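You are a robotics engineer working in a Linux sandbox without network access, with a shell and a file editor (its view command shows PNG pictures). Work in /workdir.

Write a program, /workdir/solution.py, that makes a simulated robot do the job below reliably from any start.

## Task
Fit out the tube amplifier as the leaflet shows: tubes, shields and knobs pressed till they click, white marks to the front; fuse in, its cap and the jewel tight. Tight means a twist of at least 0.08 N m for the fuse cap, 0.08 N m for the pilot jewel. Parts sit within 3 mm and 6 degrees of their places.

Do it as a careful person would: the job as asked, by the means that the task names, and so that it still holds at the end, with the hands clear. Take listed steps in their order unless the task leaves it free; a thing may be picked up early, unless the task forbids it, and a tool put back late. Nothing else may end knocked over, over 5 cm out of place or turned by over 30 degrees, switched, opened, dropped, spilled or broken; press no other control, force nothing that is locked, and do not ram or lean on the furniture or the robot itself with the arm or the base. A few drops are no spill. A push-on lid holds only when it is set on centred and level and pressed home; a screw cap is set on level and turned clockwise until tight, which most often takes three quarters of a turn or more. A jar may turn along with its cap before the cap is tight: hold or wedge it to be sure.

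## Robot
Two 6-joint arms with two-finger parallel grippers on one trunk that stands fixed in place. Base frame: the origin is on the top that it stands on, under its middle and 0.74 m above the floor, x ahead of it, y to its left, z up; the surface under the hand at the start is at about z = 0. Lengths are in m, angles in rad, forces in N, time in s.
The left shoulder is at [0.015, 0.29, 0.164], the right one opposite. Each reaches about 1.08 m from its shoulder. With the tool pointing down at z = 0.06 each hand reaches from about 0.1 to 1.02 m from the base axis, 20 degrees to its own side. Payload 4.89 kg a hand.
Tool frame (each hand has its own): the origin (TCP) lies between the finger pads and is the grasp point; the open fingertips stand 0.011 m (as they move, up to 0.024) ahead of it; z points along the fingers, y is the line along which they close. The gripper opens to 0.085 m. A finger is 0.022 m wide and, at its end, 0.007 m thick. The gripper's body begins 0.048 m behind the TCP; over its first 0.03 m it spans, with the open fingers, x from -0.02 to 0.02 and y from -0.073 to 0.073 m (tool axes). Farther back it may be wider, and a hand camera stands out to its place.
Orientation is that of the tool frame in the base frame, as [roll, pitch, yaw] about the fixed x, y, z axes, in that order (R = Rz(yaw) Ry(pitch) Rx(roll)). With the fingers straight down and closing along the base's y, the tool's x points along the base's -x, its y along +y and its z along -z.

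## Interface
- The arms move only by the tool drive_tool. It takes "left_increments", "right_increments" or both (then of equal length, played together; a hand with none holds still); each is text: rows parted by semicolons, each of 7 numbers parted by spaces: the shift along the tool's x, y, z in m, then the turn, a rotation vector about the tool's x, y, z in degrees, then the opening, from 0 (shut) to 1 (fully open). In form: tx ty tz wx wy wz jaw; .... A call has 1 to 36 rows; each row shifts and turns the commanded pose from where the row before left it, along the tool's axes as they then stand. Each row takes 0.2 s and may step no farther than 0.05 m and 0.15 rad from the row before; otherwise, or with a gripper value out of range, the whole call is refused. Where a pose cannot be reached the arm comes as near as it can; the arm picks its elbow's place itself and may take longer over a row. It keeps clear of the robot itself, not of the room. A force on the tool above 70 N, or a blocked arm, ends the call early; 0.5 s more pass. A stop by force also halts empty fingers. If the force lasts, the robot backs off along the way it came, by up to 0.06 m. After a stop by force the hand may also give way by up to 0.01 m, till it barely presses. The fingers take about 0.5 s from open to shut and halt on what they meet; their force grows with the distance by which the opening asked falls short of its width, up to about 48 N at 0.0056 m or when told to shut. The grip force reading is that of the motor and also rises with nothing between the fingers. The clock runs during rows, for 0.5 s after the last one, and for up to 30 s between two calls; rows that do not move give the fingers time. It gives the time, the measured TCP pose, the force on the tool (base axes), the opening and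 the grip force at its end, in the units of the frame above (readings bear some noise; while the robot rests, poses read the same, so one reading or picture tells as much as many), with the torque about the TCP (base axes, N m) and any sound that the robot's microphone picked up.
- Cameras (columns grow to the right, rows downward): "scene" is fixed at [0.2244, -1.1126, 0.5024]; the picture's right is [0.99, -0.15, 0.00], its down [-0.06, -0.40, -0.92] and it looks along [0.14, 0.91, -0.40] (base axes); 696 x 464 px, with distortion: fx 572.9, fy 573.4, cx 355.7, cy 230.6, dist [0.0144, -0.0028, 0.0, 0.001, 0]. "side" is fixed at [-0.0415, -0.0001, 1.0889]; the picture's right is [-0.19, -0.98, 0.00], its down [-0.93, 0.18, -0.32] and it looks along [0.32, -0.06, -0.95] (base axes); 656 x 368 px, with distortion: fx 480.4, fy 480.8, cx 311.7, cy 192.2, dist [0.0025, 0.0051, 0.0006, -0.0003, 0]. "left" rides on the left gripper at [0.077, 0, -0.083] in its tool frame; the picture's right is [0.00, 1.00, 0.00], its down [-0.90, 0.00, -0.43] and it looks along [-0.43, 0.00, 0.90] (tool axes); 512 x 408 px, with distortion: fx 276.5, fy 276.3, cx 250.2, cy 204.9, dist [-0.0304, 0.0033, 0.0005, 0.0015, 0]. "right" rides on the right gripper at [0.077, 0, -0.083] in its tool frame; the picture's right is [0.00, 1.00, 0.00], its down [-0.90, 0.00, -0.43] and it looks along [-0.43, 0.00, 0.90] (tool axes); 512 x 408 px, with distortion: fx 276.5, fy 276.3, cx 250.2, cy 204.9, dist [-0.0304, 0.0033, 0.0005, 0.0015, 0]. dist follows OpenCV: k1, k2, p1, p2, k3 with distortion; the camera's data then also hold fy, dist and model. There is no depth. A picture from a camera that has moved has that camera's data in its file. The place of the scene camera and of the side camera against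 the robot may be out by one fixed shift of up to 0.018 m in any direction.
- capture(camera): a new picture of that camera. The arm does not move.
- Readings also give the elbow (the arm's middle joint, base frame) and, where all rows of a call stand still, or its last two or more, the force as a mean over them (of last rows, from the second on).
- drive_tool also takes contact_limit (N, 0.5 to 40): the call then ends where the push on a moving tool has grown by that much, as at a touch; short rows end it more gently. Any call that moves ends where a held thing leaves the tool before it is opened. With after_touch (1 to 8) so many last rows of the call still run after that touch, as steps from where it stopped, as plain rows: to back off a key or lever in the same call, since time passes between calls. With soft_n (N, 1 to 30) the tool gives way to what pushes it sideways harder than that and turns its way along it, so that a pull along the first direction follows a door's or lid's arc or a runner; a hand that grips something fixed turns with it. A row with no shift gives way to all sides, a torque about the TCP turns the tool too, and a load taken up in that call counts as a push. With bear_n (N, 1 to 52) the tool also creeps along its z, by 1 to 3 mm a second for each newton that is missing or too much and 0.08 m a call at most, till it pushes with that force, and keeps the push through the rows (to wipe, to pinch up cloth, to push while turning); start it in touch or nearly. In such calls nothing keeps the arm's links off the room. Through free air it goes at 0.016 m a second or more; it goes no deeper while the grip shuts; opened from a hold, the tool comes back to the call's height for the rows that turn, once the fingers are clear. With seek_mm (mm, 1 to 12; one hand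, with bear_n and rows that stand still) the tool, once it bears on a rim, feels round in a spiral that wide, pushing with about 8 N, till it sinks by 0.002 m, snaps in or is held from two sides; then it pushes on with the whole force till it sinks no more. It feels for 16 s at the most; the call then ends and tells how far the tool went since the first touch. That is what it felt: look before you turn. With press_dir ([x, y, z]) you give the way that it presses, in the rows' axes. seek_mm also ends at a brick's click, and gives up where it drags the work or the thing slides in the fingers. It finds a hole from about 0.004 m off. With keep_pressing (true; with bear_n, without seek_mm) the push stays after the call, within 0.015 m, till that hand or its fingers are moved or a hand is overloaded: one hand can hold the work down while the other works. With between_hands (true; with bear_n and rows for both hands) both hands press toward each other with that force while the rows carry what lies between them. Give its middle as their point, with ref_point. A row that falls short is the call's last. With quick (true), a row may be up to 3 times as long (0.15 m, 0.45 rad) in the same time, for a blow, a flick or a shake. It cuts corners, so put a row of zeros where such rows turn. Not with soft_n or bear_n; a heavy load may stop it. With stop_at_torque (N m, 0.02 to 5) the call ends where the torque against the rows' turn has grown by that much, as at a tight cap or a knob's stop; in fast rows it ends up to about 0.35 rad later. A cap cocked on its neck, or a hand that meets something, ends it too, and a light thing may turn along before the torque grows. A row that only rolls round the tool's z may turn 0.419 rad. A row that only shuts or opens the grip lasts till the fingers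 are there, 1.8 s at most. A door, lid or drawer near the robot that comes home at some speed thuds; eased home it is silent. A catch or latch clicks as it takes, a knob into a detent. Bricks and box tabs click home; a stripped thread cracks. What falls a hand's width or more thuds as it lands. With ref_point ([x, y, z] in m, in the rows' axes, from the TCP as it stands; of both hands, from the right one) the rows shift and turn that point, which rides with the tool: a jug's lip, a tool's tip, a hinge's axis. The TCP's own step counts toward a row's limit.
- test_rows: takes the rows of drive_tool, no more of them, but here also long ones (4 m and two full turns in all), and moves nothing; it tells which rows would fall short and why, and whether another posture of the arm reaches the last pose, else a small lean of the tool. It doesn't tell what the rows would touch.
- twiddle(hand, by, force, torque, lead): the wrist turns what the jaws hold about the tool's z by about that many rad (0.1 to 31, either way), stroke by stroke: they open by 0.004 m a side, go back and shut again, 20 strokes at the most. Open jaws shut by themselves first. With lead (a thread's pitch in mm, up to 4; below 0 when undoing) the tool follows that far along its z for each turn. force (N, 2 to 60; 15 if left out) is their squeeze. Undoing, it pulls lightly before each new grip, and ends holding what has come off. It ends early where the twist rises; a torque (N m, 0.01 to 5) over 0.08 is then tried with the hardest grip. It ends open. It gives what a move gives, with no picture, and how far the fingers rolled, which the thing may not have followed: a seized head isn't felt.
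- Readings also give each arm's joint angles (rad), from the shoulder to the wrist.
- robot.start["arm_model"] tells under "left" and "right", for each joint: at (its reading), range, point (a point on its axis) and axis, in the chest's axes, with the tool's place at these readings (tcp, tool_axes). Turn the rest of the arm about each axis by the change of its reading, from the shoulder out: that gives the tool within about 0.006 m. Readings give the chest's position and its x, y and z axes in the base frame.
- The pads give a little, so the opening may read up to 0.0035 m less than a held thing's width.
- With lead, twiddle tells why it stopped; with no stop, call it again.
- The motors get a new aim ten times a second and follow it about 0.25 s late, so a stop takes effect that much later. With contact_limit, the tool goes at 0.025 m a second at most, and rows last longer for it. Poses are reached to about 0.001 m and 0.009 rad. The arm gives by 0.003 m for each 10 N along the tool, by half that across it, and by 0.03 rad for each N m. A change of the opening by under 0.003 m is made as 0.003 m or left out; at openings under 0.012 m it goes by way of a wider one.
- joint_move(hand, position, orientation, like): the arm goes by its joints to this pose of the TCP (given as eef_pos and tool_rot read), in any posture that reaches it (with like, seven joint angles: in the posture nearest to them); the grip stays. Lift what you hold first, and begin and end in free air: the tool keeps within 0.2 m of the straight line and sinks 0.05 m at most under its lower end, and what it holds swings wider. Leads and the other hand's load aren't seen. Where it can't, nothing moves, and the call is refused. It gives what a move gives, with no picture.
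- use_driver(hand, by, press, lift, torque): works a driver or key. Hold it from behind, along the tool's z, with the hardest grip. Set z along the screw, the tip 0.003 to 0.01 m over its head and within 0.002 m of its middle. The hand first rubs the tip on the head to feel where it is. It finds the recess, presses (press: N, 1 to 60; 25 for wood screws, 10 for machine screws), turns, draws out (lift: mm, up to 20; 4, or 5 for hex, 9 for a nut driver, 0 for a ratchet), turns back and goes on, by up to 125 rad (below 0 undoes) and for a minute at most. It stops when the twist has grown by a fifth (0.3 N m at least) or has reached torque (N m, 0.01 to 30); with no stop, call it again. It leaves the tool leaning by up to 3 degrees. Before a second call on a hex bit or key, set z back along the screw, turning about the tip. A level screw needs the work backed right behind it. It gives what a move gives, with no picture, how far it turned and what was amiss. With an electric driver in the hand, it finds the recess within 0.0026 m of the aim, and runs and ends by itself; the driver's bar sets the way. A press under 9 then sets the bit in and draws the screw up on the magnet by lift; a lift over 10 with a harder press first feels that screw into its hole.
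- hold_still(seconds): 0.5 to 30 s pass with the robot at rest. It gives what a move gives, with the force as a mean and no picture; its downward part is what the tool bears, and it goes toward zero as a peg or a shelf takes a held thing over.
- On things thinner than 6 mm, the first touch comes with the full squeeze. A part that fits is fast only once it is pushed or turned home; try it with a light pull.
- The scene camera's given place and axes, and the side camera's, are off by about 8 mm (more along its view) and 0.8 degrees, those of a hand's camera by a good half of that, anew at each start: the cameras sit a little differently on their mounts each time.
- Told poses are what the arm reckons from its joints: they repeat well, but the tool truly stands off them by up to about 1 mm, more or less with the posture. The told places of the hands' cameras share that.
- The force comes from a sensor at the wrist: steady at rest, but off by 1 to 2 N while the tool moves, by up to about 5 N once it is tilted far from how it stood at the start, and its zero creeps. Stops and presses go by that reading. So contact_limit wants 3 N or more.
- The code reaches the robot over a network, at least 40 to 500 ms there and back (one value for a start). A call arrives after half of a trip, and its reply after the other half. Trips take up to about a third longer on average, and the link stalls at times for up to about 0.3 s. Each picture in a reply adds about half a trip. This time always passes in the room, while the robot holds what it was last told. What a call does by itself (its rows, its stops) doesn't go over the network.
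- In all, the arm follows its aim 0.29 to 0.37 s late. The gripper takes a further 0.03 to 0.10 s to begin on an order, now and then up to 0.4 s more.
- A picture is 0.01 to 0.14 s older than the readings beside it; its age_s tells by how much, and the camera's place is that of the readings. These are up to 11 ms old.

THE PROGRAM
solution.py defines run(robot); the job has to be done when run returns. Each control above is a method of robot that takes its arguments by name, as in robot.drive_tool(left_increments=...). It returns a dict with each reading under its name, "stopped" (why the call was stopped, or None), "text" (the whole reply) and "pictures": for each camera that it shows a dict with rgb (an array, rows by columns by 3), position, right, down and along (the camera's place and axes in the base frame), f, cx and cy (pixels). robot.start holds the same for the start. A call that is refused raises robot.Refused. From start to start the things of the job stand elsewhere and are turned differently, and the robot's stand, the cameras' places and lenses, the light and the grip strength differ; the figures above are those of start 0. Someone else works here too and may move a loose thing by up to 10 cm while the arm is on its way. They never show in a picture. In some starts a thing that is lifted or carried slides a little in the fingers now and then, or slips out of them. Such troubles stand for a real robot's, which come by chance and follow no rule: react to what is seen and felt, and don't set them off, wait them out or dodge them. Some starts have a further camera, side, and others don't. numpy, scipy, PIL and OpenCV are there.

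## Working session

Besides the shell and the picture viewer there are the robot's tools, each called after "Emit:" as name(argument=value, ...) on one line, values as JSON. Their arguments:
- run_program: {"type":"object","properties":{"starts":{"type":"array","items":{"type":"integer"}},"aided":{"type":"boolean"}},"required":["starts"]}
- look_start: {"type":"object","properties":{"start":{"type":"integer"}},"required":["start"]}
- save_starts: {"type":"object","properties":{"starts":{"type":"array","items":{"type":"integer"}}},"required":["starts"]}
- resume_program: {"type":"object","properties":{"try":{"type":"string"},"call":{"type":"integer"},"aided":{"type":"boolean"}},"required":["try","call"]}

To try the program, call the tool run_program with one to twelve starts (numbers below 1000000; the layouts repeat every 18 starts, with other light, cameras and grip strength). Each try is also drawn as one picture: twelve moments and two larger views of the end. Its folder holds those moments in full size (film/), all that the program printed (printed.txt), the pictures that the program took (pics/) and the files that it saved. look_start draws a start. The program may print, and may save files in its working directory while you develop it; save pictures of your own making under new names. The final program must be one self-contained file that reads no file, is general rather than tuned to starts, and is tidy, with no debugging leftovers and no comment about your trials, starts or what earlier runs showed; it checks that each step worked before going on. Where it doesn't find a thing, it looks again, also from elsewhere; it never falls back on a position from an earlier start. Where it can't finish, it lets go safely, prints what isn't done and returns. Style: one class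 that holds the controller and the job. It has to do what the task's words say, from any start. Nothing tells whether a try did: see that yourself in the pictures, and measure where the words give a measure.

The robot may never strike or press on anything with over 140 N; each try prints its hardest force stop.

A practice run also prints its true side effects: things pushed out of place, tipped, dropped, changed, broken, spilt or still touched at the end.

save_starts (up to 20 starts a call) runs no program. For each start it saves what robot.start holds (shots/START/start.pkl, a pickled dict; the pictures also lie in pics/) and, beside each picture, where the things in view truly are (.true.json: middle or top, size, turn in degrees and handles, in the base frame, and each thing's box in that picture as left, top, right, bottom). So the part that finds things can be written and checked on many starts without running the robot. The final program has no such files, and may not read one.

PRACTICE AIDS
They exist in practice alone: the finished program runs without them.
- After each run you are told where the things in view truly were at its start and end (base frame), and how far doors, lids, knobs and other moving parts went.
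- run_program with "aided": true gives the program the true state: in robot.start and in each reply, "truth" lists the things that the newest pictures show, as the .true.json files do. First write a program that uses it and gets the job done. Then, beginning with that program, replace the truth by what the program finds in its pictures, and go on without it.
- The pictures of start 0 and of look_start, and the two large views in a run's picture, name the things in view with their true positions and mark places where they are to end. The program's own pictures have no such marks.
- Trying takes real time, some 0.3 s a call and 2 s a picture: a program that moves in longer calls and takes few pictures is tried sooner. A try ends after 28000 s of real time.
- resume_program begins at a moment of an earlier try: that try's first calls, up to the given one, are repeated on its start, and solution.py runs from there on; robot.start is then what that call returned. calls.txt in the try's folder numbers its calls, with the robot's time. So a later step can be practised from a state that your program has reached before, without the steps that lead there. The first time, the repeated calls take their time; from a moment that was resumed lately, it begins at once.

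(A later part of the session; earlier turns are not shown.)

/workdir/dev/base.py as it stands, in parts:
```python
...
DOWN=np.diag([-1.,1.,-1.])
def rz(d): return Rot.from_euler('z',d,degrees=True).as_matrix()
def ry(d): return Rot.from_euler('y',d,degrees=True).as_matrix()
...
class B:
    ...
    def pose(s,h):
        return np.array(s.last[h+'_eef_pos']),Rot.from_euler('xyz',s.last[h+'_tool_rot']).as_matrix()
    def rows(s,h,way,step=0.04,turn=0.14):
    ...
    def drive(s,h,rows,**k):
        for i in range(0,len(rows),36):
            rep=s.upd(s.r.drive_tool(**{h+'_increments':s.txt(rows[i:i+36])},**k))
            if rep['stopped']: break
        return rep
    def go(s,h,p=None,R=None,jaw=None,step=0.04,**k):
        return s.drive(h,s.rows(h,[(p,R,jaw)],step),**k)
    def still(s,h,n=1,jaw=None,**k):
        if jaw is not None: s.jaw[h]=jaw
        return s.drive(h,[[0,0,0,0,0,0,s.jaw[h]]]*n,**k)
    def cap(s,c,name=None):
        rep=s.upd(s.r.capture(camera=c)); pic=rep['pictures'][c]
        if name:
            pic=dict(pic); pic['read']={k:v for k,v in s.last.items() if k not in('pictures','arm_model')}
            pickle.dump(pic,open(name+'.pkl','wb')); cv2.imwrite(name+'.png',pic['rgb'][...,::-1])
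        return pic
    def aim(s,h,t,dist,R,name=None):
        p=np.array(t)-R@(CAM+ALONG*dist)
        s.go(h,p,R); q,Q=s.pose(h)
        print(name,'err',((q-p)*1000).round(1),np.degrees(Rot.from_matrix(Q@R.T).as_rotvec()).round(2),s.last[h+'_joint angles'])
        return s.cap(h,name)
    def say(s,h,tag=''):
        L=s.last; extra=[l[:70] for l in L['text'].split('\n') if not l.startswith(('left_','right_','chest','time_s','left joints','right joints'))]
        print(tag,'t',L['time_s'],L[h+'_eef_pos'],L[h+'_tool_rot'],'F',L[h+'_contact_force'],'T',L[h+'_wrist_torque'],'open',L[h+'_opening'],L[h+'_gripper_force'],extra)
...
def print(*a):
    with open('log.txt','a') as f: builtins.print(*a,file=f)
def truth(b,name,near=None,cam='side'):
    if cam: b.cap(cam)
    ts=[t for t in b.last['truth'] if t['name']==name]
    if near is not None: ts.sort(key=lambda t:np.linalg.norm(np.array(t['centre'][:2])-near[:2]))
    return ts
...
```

```bash
cd /workdir && grep -n -E "^[0-9]+ (21[0-9]|20[5-9]|22[0-4])\." runs/010_start7/calls.txt; cat > dev/e4.py <<'E'
def run(robot):
    b=B(robot); h='right'; b.jaw[h]=0
    s=np.array([0.308,0.056,0])
    def tr():
        t=truth(b,'tube shield',s,h)[0]; print('   ',t['centre'],t['yaw'],t['tilt'],t['foot_top_z'])
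    def up(z=0.15):
        q,R=b.pose(h); b.go(h,q+[0,0,0.035],R,step=0.004); b.say(h,' pull'); b.go(h,s+[0,0,z],DOWN); b.say(h,' back')
    b.say(h,'start')
    b.go(h,s+[0,0,0.145],DOWN,step=0.005); b.say(h,'A')
    b.still(h,20,bear_n=5); b.say(h,' creep'); b.still(h,10,bear_n=28); b.say(h,' creep'); tr(); up()
    b.go(h,s+[0,0,0.134],DOWN,step=0.002); b.say(h,'B')
    for k in range(6): b.drive(h,[[0,0,0.0005,0,0,0,0]]*2); b.say(h,' step')
    b.drive(h,[[0,0,0,0,0,6,0]]*10+[[0,0,0,0,0,-6,0]]*20+[[0,0,0,0,0,6,0]]*6,bear_n=15); b.say(h,' twist'); tr(); up(0.14)
    b.say(h,'C'); b.still(h,2,0.45); b.say(h,' let go'); tr()
    b.go(h,s+[0,0,0.17],DOWN); b.still(h,1,0); b.go(h,s+[0,0,0.14],DOWN,step=0.003,contact_limit=4); b.say(h,' touch')
    b.still(h,10,bear_n=30); b.say(h,' bear');b.still(h,15,bear_n=52); b.say(h,' bear'); tr()
    q,R=b.pose(h); b.go(h,q+[0,0,0.04],R); b.still(h,1,0.45); b.go(h,s+[0,0,0.13],DOWN,step=0.01); b.still(h,1,0); b.say(h,' grip'); up(0.22)
    b.go(h,[0.359,-0.15,0.25],DOWN)
    for i,(yaw,tilt) in enumerate(((0,-20),(50,-20),(-50,-20))):
        b.aim('left',s+[0,0,0.09],0.17,rz(yaw)@ry(tilt)@DOWN,f'look{i}') if i==0 and not b.go(h,[0.40,-0.45,0.35],DOWN) is None else None
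E
cat dev/base.py dev/e4.py > solution.py
```

```text
86:86 205.9 s drive_tool
87:87 207.3 s drive_tool
88:88 211.2 s drive_tool
89:89 211.4 s capture
90:90 217.1 s drive_tool
91:91 224.3 s drive_tool
```

Emit:
resume_program(try="010_start7", call=89, aided=true)

```text
start 7: the program ran to its end; ended at 281 s after 35 calls; force stops 0; side effects: amp shield is still touched; picture: runs/011_start7/film.png
truly, at the start (base frame, m): rectifier tube middle [0.26, 0.305, 0.052], turned -40.0 degrees; power tube middle [0.39, 0.305, 0.06], turned -150.0 degrees; power tube middle [0.325, 0.305, 0.06], turned -65.0 degrees; preamp tube middle [0.39, 0.235, 0.04], turned -90.0 degrees; tube shield middle [0.425, -0.225, 0.04], turned -90.0 degrees; preamp tube middle [0.325, 0.235, 0.04], turned -90.0 degrees; tube shield middle [0.359, -0.225, 0.04], turned -90.0 degrees; preamp tube middle [0.26, 0.235, 0.04], turned -90.0 degrees; tube shield middle [0.293, -0.225, 0.04], turned -90.0 degrees; fuse cap middle [0.367, -0.3, 0.025], turned -90.0 degrees; pilot jewel middle [0.329, -0.348, 0.023], turned -111.0 degrees; amplifier knob middle [0.225, -0.225, 0.022], turned -55.0 degrees; amplifier knob middle [0.31, -0.3, 0.022], turned -140.0 degrees; amplifier knob middle [0.249, -0.3, 0.022], turned -20.0 degrees; amplifier knob middle [0.188, -0.3, 0.022], turned -110.0 degrees; amplifier leaflet middle [0.592, -0.424, 0.133], turned -89.0 degrees
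truly, at the end (base frame, m): rectifier tube middle [0.366, 0.056, 0.105], turned -91.0 degrees; power tube middle [0.366, -0.056, 0.113], turned -90.0 degrees; power tube middle [0.366, 0.0, 0.113], turned -90.0 degrees; preamp tube middle [0.308, -0.056, 0.096], turned -90.0 degrees; tube shield middle [0.425, -0.225, 0.04], turned -90.0 degrees; preamp tube middle [0.308, 0.0, 0.096], turned -90.0 degrees; tube shield middle [0.359, -0.225, 0.04], turned -90.0 degrees; preamp tube middle [0.308, 0.056, 0.096], turned -90.0 degrees; tube shield middle [0.399, -0.45, 0.322], turned -91.0 degrees; fuse cap middle [0.367, -0.3, 0.025], turned -90.0 degrees; pilot jewel middle [0.329, -0.348, 0.023], turned -111.0 degrees; amplifier knob middle [0.225, -0.225, 0.022], turned -55.0 degrees; amplifier knob middle [0.31, -0.3, 0.022], turned -140.0 degrees; amplifier knob middle [0.249, -0.3, 0.022], turned -20.0 degrees; amplifier knob middle [0.188, -0.3, 0.022], turned -110.0 degrees; tube amplifier chassis middle [0.31, 0.0, 0.07], turned -90.0 degrees
```

```bash
cd /workdir && cat > dev/lg.sh <<'E'
cat $(ls -d /workdir/runs/* | tail -1)/log.txt | sed 's/ T \[[^]]*\]//; s/\] \[[^]]*\] F/] F/; s/stopped in row//; s/([a-z]* hand): //; s/the [a-z]* tool went since the//; s/the force on the.*//' | cut -c1-200
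E
sh dev/lg.sh
```

```text
start t 211.4 [0.3087, 0.0559, 0.195] F [-0.4, 0.2, 0.2] open 0.0295 49.3 ['taken']
A t 214.6 [0.3071, 0.0563, 0.1452] F [0.2, 0.6, -0.3] open 0.0295 49.3 []
 creep t 219.4 [0.3069, 0.0563, 0.1416] F [-0.3, -0.2, 3.0] open 0.0295 50.3 []
 creep t 222.3 [0.3078, 0.0558, 0.1297] F [0.3, -2.7, 10.0] open 0.0295 50.4 []
    [0.307, 0.056, 0.102] -90.0 0 [0.074, 0.129]
 pull t 225.3 [0.3072, 0.056, 0.1608] F [0.3, -0.1, -0.3] open 0.0295 49.4 []
 back t 226.3 [0.3082, 0.0557, 0.1504] F [0.1, 0.4, -0.1] open 0.0295 49.5 []
B t 229.0 [0.3082, 0.0556, 0.1341] F [-0.4, -0.1, -0.4] open 0.0295 49.6 []
 step t 230.2 [0.308, 0.0557, 0.1332] F [-0.8, -0.3, 0.0] open 0.0295 50.2 []
 step t 231.5 [0.3082, 0.0557, 0.132] F [-0.3, -0.2, 0.4] open 0.0295 49.3 []
 step t 232.7 [0.3082, 0.0557, 0.131] F [-0.4, 0.4, 0.3] open 0.0295 49.3 []
 step t 234.0 [0.3082, 0.0557, 0.13] F [0.0, 0.2, 0.2] open 0.0295 50.1 []
 step t 235.2 [0.3083, 0.0558, 0.1299] F [-0.3, -0.4, 2.5] open 0.0295 49.9 []
 step t 236.5 [0.3084, 0.0558, 0.1299] F [-0.5, -0.9, 5.1] open 0.0295 50.1 []
 twist t 244.5 [0.3086, 0.0564, 0.1242] F [-1.3, -1.7, 12.4] open 0.0299 50.4 []
    [0.308, 0.055, 0.102] -64.0 0 [0.074, 0.129]
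 pull t 247.6 [0.3082, 0.056, 0.1541] F [-0.1, 0.1, -0.8] open 0.0299 49.5 []
 back t 249.0 [0.3078, 0.0557, 0.1399] F [-0.2, 0.1, 0.0] open 0.0299 49.9 []
C t 249.0 [0.3078, 0.0557, 0.1399] F [-0.2, 0.1, 0.0] open 0.0299 49.9 []
 let go t 250.5 [0.3079, 0.0557, 0.1399] F [-0.2, 0.0, -0.1] open 0.0385 0.0 []
    [0.308, 0.057, 0.102] -90.0 0 [0.074, 0.129]
 touch t 255.6 [0.3087, 0.0562, 0.1528] F [-0.3, 0.3, 0.5] open 0.0 40.0 [' 8 
 bear t 258.5 [0.3084, 0.0562, 0.1523] F [-5.1, -5.8, 29.0] open 0.0 39.8 []
 bear t 262.3 [0.3084, 0.0564, 0.1522] F [-8.3, -10.9, 52.8] open 0.0 40.1 []
    [0.308, 0.057, 0.101] -91.0 0 [0.074, 0.129]
 grip t 268.5 [0.308, 0.0562, 0.1298] F [-0.2, 0.0, 0.4] open 0.0295 50.1 []
 pull t 271.2 [0.3079, 0.0559, 0.1656] F [-0.2, -0.1, -0.9] open 0.0295 49.8 []
 back t 272.4 [0.3081, 0.0559, 0.2197] F [-0.1, -0.1, -0.3] open 0.0295 49.0 []
look0 err [ 0.2 -0.3  0.1] [ 0.03  0.12 -0.08] [0.841, -0.119, 0.0, 2.299, 2.417, 1.827, 0.81]
```

```bash
cd /workdir
cat > dev/e6.py <<'E'
def run(robot):
    b=B(robot); T0=robot.start['truth']
    o=np.array([t for t in T0 if t['name']=='rectifier tube'][0]['centre'])*[1,1,0]
    A=o+[0.05,-0.305,0]; Z=0.22
    for h,sg in(('left',1),('right',-1)):
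        p,R=b.pose(h); b.drive(h,b.rows(h,[([p[0],p[1],0.38],DOWN,1),([0.45,sg*0.6,0.38],DOWN,1)]))
    h='left'
    def over(c,z,R,jaw=None):
        p,_=b.pose(h); b.drive(h,b.rows(h,[([p[0],p[1],Z],None,None),([c[0],c[1],Z],R,jaw),([c[0],c[1],z],R,None)]))
    def pick(name,c,zg,w,yaw=0):
        R=rz(yaw)@DOWN; over(c,zg+0.05,R,(w+0.02)/0.085); c=truth(b,name,c,h)[0]['centre']
        b.go(h,[c[0],c[1],zg+0.04],R); b.go(h,[c[0],c[1],zg],R,step=0.01); b.still(h,1,0); b.say(h,name+' grip'); b.go(h,[c[0],c[1],zg+0.03],R,step=0.01)
    def put(s,zh,F,yaw=0):
        R=rz(yaw)@DOWN; over(s,zh,R); b.go(h,[s[0],s[1],zh-0.08],R,step=0.003,contact_limit=4); b.say(h,' touch')
        if b.pose(h)[0][2]>zh-0.015 or (zh>0.18 and b.pose(h)[0][2]>0.136): b.still(h,2,bear_n=8,seek_mm=4); b.say(h,' seek')
        if F: b.still(h,10,bear_n=F); b.say(h,' bear')
    def pull():
        q,R=b.pose(h); b.go(h,q+[0,0,0.035],R,step=0.004); b.say(h,' pull')
    def let(w,name,s):
        b.still(h,2,(w+0.008)/0.085); q,R=b.pose(h); b.go(h,q+[0,0,0.07],R); t=truth(b,name,s,h)[0]; print('   ',t['centre'],t['yaw'],t['tilt'],t['foot_top_z'])
    S=[A+[-0.002,0.056-0.056*k,0] for k in range(3)]; T=[o+[0.065*k,-0.07,0] for k in range(3)]
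    print('tube 3 unlatched in socket 1'); pick('preamp tube',T[2],0.062,0.021); put(S[0],0.145,0); let(0.021,'preamp tube',S[0])
    print('tube 1 turned 90 in socket 2'); pick('preamp tube',T[0],0.062,0.021); put(S[1],0.145,28,90); let(0.021,'preamp tube',S[1])
    print('tube 2 turned 160 in socket 3'); pick('preamp tube',T[1],0.062,0.021,70); put(S[2],0.145,28,-90); let(0.021,'preamp tube',S[2])
    pick('tube shield',o+[0.033,-0.53,0],0.068,0.03)
    for k in (2,1,0):
        print('shield on',k+1); put(S[k],0.19,29); 
        if k: pull()
    let(0.03,'tube shield',S[0]); print(truth(b,'preamp tube',S[0],'side')[:1])
E
cat dev/base.py dev/e6.py > solution.py
```

```text
(no output)
```

Emit:
run_program(starts=[16], aided=true)

```text
start 16: the program ran to its end; ended at 117 s after 58 calls; force stops 0; side effects: none; picture: runs/012_start16/film.png
truly, at the start (base frame, m): glass fuse middle [0.245, 0.285, 0.028], turned -90.0 degrees; rectifier tube middle [0.31, 0.355, 0.052], turned -40.0 degrees; power tube middle [0.44, 0.355, 0.06], turned -150.0 degrees; power tube middle [0.375, 0.355, 0.06], turned -65.0 degrees; preamp tube middle [0.44, 0.285, 0.04], turned -90.0 degrees; tube shield middle [0.475, -0.175, 0.04], turned -90.0 degrees; preamp tube middle [0.375, 0.285, 0.04], turned -90.0 degrees; tube shield middle [0.409, -0.175, 0.04], turned -90.0 degrees; preamp tube middle [0.31, 0.285, 0.04], turned -90.0 degrees; tube shield middle [0.343, -0.175, 0.04], turned -90.0 degrees; fuse cap middle [0.417, -0.276, 0.025], turned 114.0 degrees; pilot jewel middle [0.45, -0.218, 0.023], turned 177.0 degrees; amplifier knob middle [0.258, -0.185, 0.022], turned 175.0 degrees; amplifier knob middle [0.36, -0.25, 0.022],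 turned -140.0 degrees; amplifier knob middle [0.299, -0.25, 0.022], turned -20.0 degrees; amplifier knob middle [0.238, -0.25, 0.022], turned -110.0 degrees
truly, at the end (base frame, m): glass fuse middle [0.245, 0.285, 0.028], turned -90.0 degrees; rectifier tube middle [0.31, 0.355, 0.052], turned -40.0 degrees; power tube middle [0.44, 0.355, 0.06], turned -150.0 degrees; power tube middle [0.375, 0.355, 0.06], turned -65.0 degrees; preamp tube middle [0.358, 0.106, 0.098], turned -84.0 degrees; tube shield middle [0.475, -0.175, 0.04], turned -90.0 degrees; preamp tube middle [0.358, -0.006, 0.096], turned 109.0 degrees; tube shield middle [0.409, -0.175, 0.04], turned -90.0 degrees; preamp tube middle [0.358, 0.05, 0.096], turned 0.0 degrees; tube shield middle [0.358, 0.106, 0.103], turned -90.0 degrees; fuse cap middle [0.417, -0.276, 0.025], turned 114.0 degrees; pilot jewel middle [0.45, -0.218, 0.023], turned 177.0 degrees; amplifier knob middle [0.258, -0.185, 0.022], turned 175.0 degrees; amplifier knob middle [0.36, -0.25, 0.022], turned -140.0 degrees; amplifier knob middle [0.299, -0.25, 0.022], turned -20.0 degrees; amplifier knob middle [0.238, -0.25, 0.022], turned -110.0 degrees
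```

```bash
cd /workdir && sh dev/lg.sh
```

```text
tube 3 unlatched in socket 1
preamp tube grip t 14.5 [0.4396, 0.2848, 0.0621] F [-0.1, 0.0, 1.0] open 0.0208 58.5 []
 touch t 20.9 [0.358, 0.1058, 0.1291] F [0.3, 0.3, 0.1] open 0.0208 58.7 [' 8 
    [0.358, 0.106, 0.098] -84.0 0 [0.07, 0.126]
tube 1 turned 90 in socket 2
preamp tube grip t 30.1 [0.3094, 0.2855, 0.062] F [0.3, -0.7, 0.4] open 0.0208 58.8 []
 touch t 38.3 [0.3585, 0.049, 0.1282] F [0.2, -0.1, -0.1] open 0.0208 59.2 [' 8 
 bear t 41.1 [0.3577, 0.0489, 0.1183] F [-9.4, 2.6, 28.0] open 0.0208 58.2 ['heard: snap']
    [0.358, 0.05, 0.096] 0.0 0 [0.068, 0.124]
tube 2 turned 160 in socket 3
preamp tube grip t 51.4 [0.3754, 0.2852, 0.0622] F [0.0, 0.2, 0.5] open 0.0208 58.8 []
 touch t 61.4 [0.3582, -0.0068, 0.1212] F [-0.4, -0.5, 0.0] open 0.0208 58.9 [' 10 
 bear t 64.1 [0.3579, -0.0073, 0.1183] F [-5.8, 1.8, 28.0] open 0.0208 58.1 ['heard: snap']
    [0.358, -0.006, 0.096] 109.0 0 [0.068, 0.124]
tube shield grip t 76.5 [0.3431, -0.1751, 0.068] F [0.4, 0.4, 0.6] open 0.0296 58.8 []
shield on 3
 touch t 85.9 [0.3583, -0.0069, 0.1313] F [0.6, 0.4, 1.5] open 0.0296 58.8 [' 22 
 bear t 88.6 [0.3592, -0.0075, 0.1307] F [-1.8, 3.7, 28.8] open 0.0296 58.6 []
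 pull t 91.2 [0.3574, -0.0062, 0.1542] F [0.5, 0.3, 0.0] open 0.0296 58.7 []
shield on 2
 touch t 98.0 [0.3588, 0.0493, 0.1298] F [0.4, 0.5, 1.2] open 0.0296 58.5 [' 22 
 bear t 101.0 [0.3585, 0.0496, 0.1295] F [-5.9, 5.6, 28.7] open 0.0296 58.8 []
 pull t 103.5 [0.3582, 0.0496, 0.1538] F [0.4, 0.0, -0.3] open 0.0296 58.6 []
shield on 1
 touch t 110.4 [0.3585, 0.1061, 0.131] F [0.7, -0.2, 1.8] open 0.0296 58.6 [' 22 
 bear t 113.2 [0.3597, 0.1054, 0.1305] F [-2.5, 1.4, 28.8] open 0.03 58.5 []
    [0.358, 0.106, 0.103] -90.0 0 [0.075, 0.13]
[{'name': 'preamp tube', 'centre': [0.358, 0.106, 0.098], 'size': [0.021, 0.021, 0.056], 'yaw': -84.0, 'tilt': 0, 'foot_top_z': [0.07, 0.126]}]
```

```bash
cd /workdir; ls; ls dev runs; cat dev/base.py; cat dev/e6.py
```

```text
dev
pics
runs
shots
solution.py
start0
tabl.py
dev:
ba.py
base.py
e1.py
e2.py
e3.py
e4.py
e5.py
e6.py
lg.sh
mont.py
sweep.py
vis.py

runs:
003_start0
004_start7
005_start7
006_start7
007_start7
008_start7
009_start7
010_start7
011_start7
012_start16
import numpy as np, cv2, pickle, json
from scipy.spatial.transform import Rotation as Rot
DOWN=np.diag([-1.,1.,-1.])
def rz(d): return Rot.from_euler('z',d,degrees=True).as_matrix()
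def ry(d): return Rot.from_euler('y',d,degrees=True).as_matrix()
def rx(d): return Rot.from_euler('x',d,degrees=True).as_matrix()
CAM=np.array([0.077,0,-0.083]); ALONG=np.array([-0.43,0,0.903])
class B:
    def __init__(s,robot):
        s.r=robot; s.last=dict(robot.start); s.jaw={h:min(1,s.last[h+'_opening']/0.085) for h in('left','right')}; s.n=0
    def upd(s,rep):
        s.last.update(rep); return rep
    def pose(s,h):
        return np.array(s.last[h+'_eef_pos']),Rot.from_euler('xyz',s.last[h+'_tool_rot']).as_matrix()
    def rows(s,h,way,step=0.04,turn=0.14):
        p,R=s.pose(h); out=[]
        for q,Q,j in way:
            q=p if q is None else np.array(q,float); Q=R if Q is None else Q
            if j is not None: s.jaw[h]=j
            w=Rot.from_matrix(R.T@Q).as_rotvec()
            n=max(1,int(np.ceil(max(np.linalg.norm(q-p)/step,np.linalg.norm(w)/turn))))
            d=(q-p)/n; dR=Rot.from_rotvec(w/n).as_matrix()
            for i in range(n):
                out.append([*(R.T@d),*np.degrees(w/n),s.jaw[h]]); R=R@dR
            p=q
        return out
    def txt(s,rows): return '; '.join(' '.join(f'{v:.5f}' for v in r) for r in rows)
    def drive(s,h,rows,**k):
        for i in range(0,len(rows),36):
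            rep=s.upd(s.r.drive_tool(**{h+'_increments':s.txt(rows[i:i+36])},**k))
            if rep['stopped']: break
        return rep
    def go(s,h,p=None,R=None,jaw=None,step=0.04,**k):
        return s.drive(h,s.rows(h,[(p,R,jaw)],step),**k)
    def still(s,h,n=1,jaw=None,**k):
        if jaw is not None: s.jaw[h]=jaw
        return s.drive(h,[[0,0,0,0,0,0,s.jaw[h]]]*n,**k)
    def cap(s,c,name=None):
        rep=s.upd(s.r.capture(camera=c)); pic=rep['pictures'][c]
        if name:
            pic=dict(pic); pic['read']={k:v for k,v in s.last.items() if k not in('pictures','arm_model')}
            pickle.dump(pic,open(name+'.pkl','wb')); cv2.imwrite(name+'.png',pic['rgb'][...,::-1])
        return pic
    def aim(s,h,t,dist,R,name=None):
        p=np.array(t)-R@(CAM+ALONG*dist)
        s.go(h,p,R); q,Q=s.pose(h)
        print(name,'err',((q-p)*1000).round(1),np.degrees(Rot.from_matrix(Q@R.T).as_rotvec()).round(2),s.last[h+'_joint angles'])
        return s.cap(h,name)
    def say(s,h,tag=''):
        L=s.last; extra=[l[:70] for l in L['text'].split('\n') if not l.startswith(('left_','right_','chest','time_s','left joints','right joints'))]
        print(tag,'t',L['time_s'],L[h+'_eef_pos'],L[h+'_tool_rot'],'F',L[h+'_contact_force'],'T',L[h+'_wrist_torque'],'open',L[h+'_opening'],L[h+'_gripper_force'],extra)
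import builtins
def print(*a):
    with open('log.txt','a') as f: builtins.print(*a,file=f)
def truth(b,name,near=None,cam='side'):
    if cam: b.cap(cam)
    ts=[t for t in b.last['truth'] if t['name']==name]
    if near is not None: ts.sort(key=lambda t:np.linalg.norm(np.array(t['centre'][:2])-near[:2]))
    return ts
def err(b,h,p,R):
    q,Q=b.pose(h); return ((q-p)*1000).round(1).tolist(),np.degrees(Rot.from_matrix(Q@R.T).as_rotvec()).round(2).tolist()
def run(robot):
    b=B(robot); T0=robot.start['truth']
    o=np.array([t for t in T0 if t['name']=='rectifier tube'][0]['centre'])*[1,1,0]
    A=o+[0.05,-0.305,0]; Z=0.22
    for h,sg in(('left',1),('right',-1)):
        p,R=b.pose(h); b.drive(h,b.rows(h,[([p[0],p[1],0.38],DOWN,1),([0.45,sg*0.6,0.38],DOWN,1)]))
    h='left'
    def over(c,z,R,jaw=None):
        p,_=b.pose(h); b.drive(h,b.rows(h,[([p[0],p[1],Z],None,None),([c[0],c[1],Z],R,jaw),([c[0],c[1],z],R,None)]))
    def pick(name,c,zg,w,yaw=0):
        R=rz(yaw)@DOWN; over(c,zg+0.05,R,(w+0.02)/0.085); c=truth(b,name,c,h)[0]['centre']
        b.go(h,[c[0],c[1],zg+0.04],R); b.go(h,[c[0],c[1],zg],R,step=0.01); b.still(h,1,0); b.say(h,name+' grip'); b.go(h,[c[0],c[1],zg+0.03],R,step=0.01)
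    def put(s,zh,F,yaw=0):
        R=rz(yaw)@DOWN; over(s,zh,R); b.go(h,[s[0],s[1],zh-0.08],R,step=0.003,contact_limit=4); b.say(h,' touch')
        if b.pose(h)[0][2]>zh-0.015 or (zh>0.18 and b.pose(h)[0][2]>0.136): b.still(h,2,bear_n=8,seek_mm=4); b.say(h,' seek')
        if F: b.still(h,10,bear_n=F); b.say(h,' bear')
    def pull():
        q,R=b.pose(h); b.go(h,q+[0,0,0.035],R,step=0.004); b.say(h,' pull')
    def let(w,name,s):
        b.still(h,2,(w+0.008)/0.085); q,R=b.pose(h); b.go(h,q+[0,0,0.07],R); t=truth(b,name,s,h)[0]; print('   ',t['centre'],t['yaw'],t['tilt'],t['foot_top_z'])
    S=[A+[-0.002,0.056-0.056*k,0] for k in range(3)]; T=[o+[0.065*k,-0.07,0] for k in range(3)]
    print('tube 3 unlatched in socket 1'); pick('preamp tube',T[2],0.062,0.021); put(S[0],0.145,0); let(0.021,'preamp tube',S[0])
    print('tube 1 turned 90 in socket 2'); pick('preamp tube',T[0],0.062,0.021); put(S[1],0.145,28,90); let(0.021,'preamp tube',S[1])
    print('tube 2 turned 160 in socket 3'); pick('preamp tube',T[1],0.062,0.021,70); put(S[2],0.145,28,-90); let(0.021,'preamp tube',S[2])
    pick('tube shield',o+[0.033,-0.53,0],0.068,0.03)
    for k in (2,1,0):
        print('shield on',k+1); put(S[k],0.19,29); 
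        if k: pull()
    let(0.03,'tube shield',S[0]); print(truth(b,'preamp tube',S[0],'side')[:1])
```

```bash
cd /workdir; cat runs/012_start16/calls.txt | cut -c1-150 | tail -50; cat dev/lg.sh; sh dev/lg.sh | cut -c1-260
```

```text
9 18.8 s drive_tool
10 20.9 s drive_tool
11 22.2 s drive_tool
12 23.4 s drive_tool
13 23.5 s capture
14 26.1 s drive_tool
15 26.2 s capture
16 27.2 s drive_tool
17 28.8 s drive_tool
18 30.1 s drive_tool
19 31.7 s drive_tool
20 36.0 s drive_tool
21 38.3 s drive_tool
22 41.1 s drive_tool
23 42.9 s drive_tool
24 44.0 s drive_tool
25 44.1 s capture
26 47.1 s drive_tool
27 47.3 s capture
28 48.3 s drive_tool
29 50.0 s drive_tool
30 51.4 s drive_tool
31 52.7 s drive_tool
32 58.7 s drive_tool
33 61.4 s drive_tool
34 64.1 s drive_tool
35 66.3 s drive_tool
36 67.5 s drive_tool
37 67.6 s capture
38 71.9 s drive_tool
39 72.0 s capture
40 73.0 s drive_tool
41 74.8 s drive_tool
42 76.5 s drive_tool
43 78.1 s drive_tool
44 80.8 s drive_tool
45 85.9 s drive_tool
46 88.6 s drive_tool
47 91.2 s drive_tool
48 92.9 s drive_tool
49 98.0 s drive_tool
50 101.0 s drive_tool
51 103.5 s drive_tool
52 105.3 s drive_tool
53 110.4 s drive_tool
54 113.2 s drive_tool
55 115.4 s drive_tool
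56 116.5 s drive_tool
57 116.6 s capture
58 116.8 s capture
cat $(ls -d /workdir/runs/* | tail -1)/log.txt | sed 's/ T \[[^]]*\]//; s/\] \[[^]]*\] F/] F/; s/stopped in row//; s/([a-z]* hand): //; s/the [a-z]* tool went since the//; s/the force on the.*//' | cut -c1-200
tube 3 unlatched in socket 1
preamp tube grip t 14.5 [0.4396, 0.2848, 0.0621] F [-0.1, 0.0, 1.0] open 0.0208 58.5 []
 touch t 20.9 [0.358, 0.1058, 0.1291] F [0.3, 0.3, 0.1] open 0.0208 58.7 [' 8 
    [0.358, 0.106, 0.098] -84.0 0 [0.07, 0.126]
tube 1 turned 90 in socket 2
preamp tube grip t 30.1 [0.3094, 0.2855, 0.062] F [0.3, -0.7, 0.4] open 0.0208 58.8 []
 touch t 38.3 [0.3585, 0.049, 0.1282] F [0.2, -0.1, -0.1] open 0.0208 59.2 [' 8 
 bear t 41.1 [0.3577, 0.0489, 0.1183] F [-9.4, 2.6, 28.0] open 0.0208 58.2 ['heard: snap']
    [0.358, 0.05, 0.096] 0.0 0 [0.068, 0.124]
tube 2 turned 160 in socket 3
preamp tube grip t 51.4 [0.3754, 0.2852, 0.0622] F [0.0, 0.2, 0.5] open 0.0208 58.8 []
 touch t 61.4 [0.3582, -0.0068, 0.1212] F [-0.4, -0.5, 0.0] open 0.0208 58.9 [' 10 
 bear t 64.1 [0.3579, -0.0073, 0.1183] F [-5.8, 1.8, 28.0] open 0.0208 58.1 ['heard: snap']
    [0.358, -0.006, 0.096] 109.0 0 [0.068, 0.124]
tube shield grip t 76.5 [0.3431, -0.1751, 0.068] F [0.4, 0.4, 0.6] open 0.0296 58.8 []
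shield on 3
 touch t 85.9 [0.3583, -0.0069, 0.1313] F [0.6, 0.4, 1.5] open 0.0296 58.8 [' 22 
 bear t 88.6 [0.3592, -0.0075, 0.1307] F [-1.8, 3.7, 28.8] open 0.0296 58.6 []
 pull t 91.2 [0.3574, -0.0062, 0.1542] F [0.5, 0.3, 0.0] open 0.0296 58.7 []
shield on 2
 touch t 98.0 [0.3588, 0.0493, 0.1298] F [0.4, 0.5, 1.2] open 0.0296 58.5 [' 22 
 bear t 101.0 [0.3585, 0.0496, 0.1295] F [-5.9, 5.6, 28.7] open 0.0296 58.8 []
 pull t 103.5 [0.3582, 0.0496, 0.1538] F [0.4, 0.0, -0.3] open 0.0296 58.6 []
shield on 1
 touch t 110.4 [0.3585, 0.1061, 0.131] F [0.7, -0.2, 1.8] open 0.0296 58.6 [' 22 
 bear t 113.2 [0.3597, 0.1054, 0.1305] F [-2.5, 1.4, 28.8] open 0.03 58.5 []
    [0.358, 0.106, 0.103] -90.0 0 [0.075, 0.13]
[{'name': 'preamp tube', 'centre': [0.358, 0.106, 0.098], 'size': [0.021, 0.021, 0.056], 'yaw': -84.0, 'tilt': 0, 'foot_top_z': [0.07, 0.126]}]
```

```bash
cd /workdir; cat > dev/e7.py <<'EOF'
def truth(b,name,near=None,cam='side'):
    if cam: b.cap(cam)
    ts=[t for t in b.last['truth'] if t['name']==name]
    if near is not None: ts.sort(key=lambda t:np.linalg.norm(np.array(t['centre'][:2])-near[:2]))
    return ts
def run(robot):
    b=B(robot); h='left'; b.jaw[h]=0
    o=np.array([0.31,0.355,0]); A=o+[0.05,-0.305,0]; Z=0.22
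    S=[A+[-0.002,0.056-0.056*k,0] for k in range(3)]
    def over(c,z,R,jaw=None):
        p,_=b.pose(h); b.drive(h,b.rows(h,[([p[0],p[1],Z],None,None),([c[0],c[1],Z],R,jaw),([c[0],c[1],z],R,None)]))
    def show(s):
        t=truth(b,'tube shield',s,h)[0]; print('   ',t['centre'],t['yaw'],t['tilt'],t['foot_top_z'])
    def let(w,s):
        b.still(h,2,(w+0.008)/0.085); q,R=b.pose(h); b.go(h,q+[0,0,0.07],R); show(s)
    def pick(name,c,zg,w,yaw=0):
        R=rz(yaw)@DOWN; over(c,zg+0.05,R,(w+0.02)/0.085); c=truth(b,name,c,h)[0]['centre']
        b.go(h,[c[0],c[1],zg+0.04],R); b.go(h,[c[0],c[1],zg],R,step=0.01); b.still(h,1,0); b.say(h,name+' grip'); b.go(h,[c[0],c[1],zg+0.03],R,step=0.01)
    def thumb(s):
        b.go(h,[s[0],s[1]+0.0,0.165],DOWN,jaw=0); b.still(h,2); b.go(h,[s[0],s[1],0.14],DOWN,step=0.003,contact_limit=4); b.say(h,' touch')
        for F in (20,30,35,40,45,52):
            r=b.still(h,8,bear_n=F); b.say(h,' bear %d'%F)
            if 'snap' in r['text']: break
        q,R=b.pose(h); b.go(h,q+[0,0,0.07],R,jaw=None); show(s)
    let(0.03,S[2]); thumb(S[2])
    for k,c in ((1,o+[0.099,-0.53,0]),(0,o+[0.165,-0.53,0])):
        pick('tube shield',c,0.068,0.03); s=S[k]
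        over(s,0.19,DOWN); b.go(h,[s[0],s[1],0.11],DOWN,step=0.003,contact_limit=4); b.say(h,' touch')
        if b.pose(h)[0][2]>0.136: b.still(h,2,bear_n=8,seek_mm=4); b.say(h,' seek')
        let(0.03,s); thumb(s)
EOF
cat dev/base.py dev/e7.py > solution.py; python3 -c "
import json,glob
d=json.load(open(glob.glob('shots/16/pics/*side*.true.json')[0]))
for t in (d if isinstance(d,list) else d.get('things',d)): print(t['name'],t.get('centre'),t.get('tilt'))
" | head -40
```

```text
glass fuse [0.245, 0.285, 0.028] 0
rectifier tube [0.31, 0.355, 0.052] 0
power tube [0.44, 0.355, 0.06] 0
power tube [0.375, 0.355, 0.06] 0
preamp tube [0.44, 0.285, 0.04] 0
tube shield [0.475, -0.175, 0.04] 0
preamp tube [0.375, 0.285, 0.04] 0
tube shield [0.409, -0.175, 0.04] 0
preamp tube [0.31, 0.285, 0.04] 0
tube shield [0.343, -0.175, 0.04] 0
fuse cap [0.417, -0.276, 0.025] 0
pilot jewel [0.45, -0.218, 0.023] 0
amplifier knob [0.258, -0.185, 0.022] 0
amplifier knob [0.36, -0.25, 0.022] 0
amplifier knob [0.299, -0.25, 0.022] 0
amplifier knob [0.238, -0.25, 0.022] 0
```

Emit:
resume_program(try="012_start16", call=46, aided=true)

```text
start 16: the program ran to its end; ended at 168 s after 48 calls; force stops 0; side effects: none; picture: runs/013_start16/film.png
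truly, at the start (base frame, m): glass fuse middle [0.245, 0.285, 0.028], turned -90.0 degrees; rectifier tube middle [0.31, 0.355, 0.052], turned -40.0 degrees; power tube middle [0.44, 0.355, 0.06], turned -150.0 degrees; power tube middle [0.375, 0.355, 0.06], turned -65.0 degrees; preamp tube middle [0.44, 0.285, 0.04], turned -90.0 degrees; tube shield middle [0.475, -0.175, 0.04], turned -90.0 degrees; preamp tube middle [0.375, 0.285, 0.04], turned -90.0 degrees; tube shield middle [0.409, -0.175, 0.04], turned -90.0 degrees; preamp tube middle [0.31, 0.285, 0.04], turned -90.0 degrees; tube shield middle [0.343, -0.175, 0.04], turned -90.0 degrees; fuse cap middle [0.417, -0.276, 0.025], turned 114.0 degrees; pilot jewel middle [0.45, -0.218, 0.023], turned 177.0 degrees; amplifier knob middle [0.258, -0.185, 0.022], turned 175.0 degrees; amplifier knob middle [0.36, -0.25, 0.022], turned -140.0 degrees; amplifier knob middle [0.299, -0.25, 0.022], turned -20.0 degrees; amplifier knob middle [0.238, -0.25, 0.022], turned -110.0 degrees
truly, at the end (base frame, m): glass fuse middle [0.245, 0.285, 0.028], turned -90.0 degrees; rectifier tube middle [0.31, 0.355, 0.052], turned -40.0 degrees; power tube middle [0.44, 0.355, 0.06], turned -150.0 degrees; power tube middle [0.375, 0.355, 0.06], turned -65.0 degrees; preamp tube middle [0.358, 0.106, 0.098], turned -84.0 degrees; tube shield middle [0.358, 0.106, 0.102], turned -89.0 degrees; preamp tube middle [0.358, -0.006, 0.096], turned 109.0 degrees; tube shield middle [0.358, 0.05, 0.102], turned -90.0 degrees; preamp tube middle [0.358, 0.05, 0.096], turned 0.0 degrees; tube shield middle [0.358, -0.006, 0.102], turned -90.0 degrees; fuse cap middle [0.417, -0.276, 0.025], turned 114.0 degrees; pilot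 jewel middle [0.45, -0.218, 0.023], turned 177.0 degrees; amplifier knob middle [0.258, -0.185, 0.022], turned 175.0 degrees; amplifier knob middle [0.36, -0.25, 0.022], turned -140.0 degrees; amplifier knob middle [0.299, -0.25, 0.022], turned -20.0 degrees; amplifier knob middle [0.238, -0.25, 0.022], turned -110.0 degrees
```

```bash
cd /workdir; sh dev/lg.sh | cut -c1-260
```

```text
    [0.358, -0.006, 0.103] -90.0 0 [0.075, 0.13]
 touch t 96.8 [0.3578, -0.0055, 0.1542] F [0.2, 0.4, 1.1] open 0.0 48.6 [' 6 
 bear 20 t 99.1 [0.3584, -0.0058, 0.1536] F [-2.6, 2.3, 20.1] open 0.0 49.2 []
 bear 30 t 101.5 [0.3591, -0.0069, 0.1532] F [-3.9, 0.9, 30.5] open 0.0 48.5 []
 bear 35 t 103.8 [0.3582, -0.0064, 0.1525] F [-6.3, 6.0, 34.9] open 0.0 49.0 ['heard: snap']
    [0.358, -0.006, 0.102] -90.0 0 [0.074, 0.129]
tube shield grip t 111.7 [0.409, -0.1747, 0.0681] F [-0.3, -0.9, 0.8] open 0.0296 58.6 []
 touch t 121.3 [0.3586, 0.049, 0.1315] F [0.2, 0.7, 1.4] open 0.0296 58.9 [' 22 
    [0.358, 0.05, 0.103] -90.0 0 [0.075, 0.13]
 touch t 128.6 [0.3587, 0.05, 0.1544] F [0.3, 0.9, 1.7] open 0.0 48.5 [' 6 
 bear 20 t 131.0 [0.3587, 0.0497, 0.1539] F [-0.8, 2.0, 19.9] open 0.0 48.8 []
 bear 30 t 133.3 [0.3596, 0.049, 0.1534] F [-2.3, 1.1, 29.4] open 0.0 49.4 []
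 bear 35 t 135.7 [0.3588, 0.0495, 0.1525] F [-4.5, 4.9, 35.3] open 0.0 48.6 ['heard: snap']
    [0.358, 0.05, 0.102] -90.0 0 [0.074, 0.129]
tube shield grip t 144.4 [0.4753, -0.1748, 0.0687] F [0.1, 0.0, 0.5] open 0.0296 58.7 []
 touch t 154.2 [0.3582, 0.1052, 0.1325] F [1.1, 0.5, 2.1] open 0.0296 58.5 [' 22 
    [0.358, 0.106, 0.103] -89.0 0 [0.075, 0.13]
 touch t 161.5 [0.3586, 0.1059, 0.1541] F [0.6, 0.3, 1.5] open 0.0 49.1 [' 6 
 bear 20 t 163.8 [0.3591, 0.1052, 0.1535] F [-1.1, 0.6, 20.5] open 0.0 48.3 []
 bear 30 t 166.2 [0.3585, 0.1055, 0.1528] F [-3.4, 3.3, 28.9] open 0.0 48.9 ['heard: snap']
    [0.358, 0.106, 0.102] -89.0 0 [0.074, 0.129]
```

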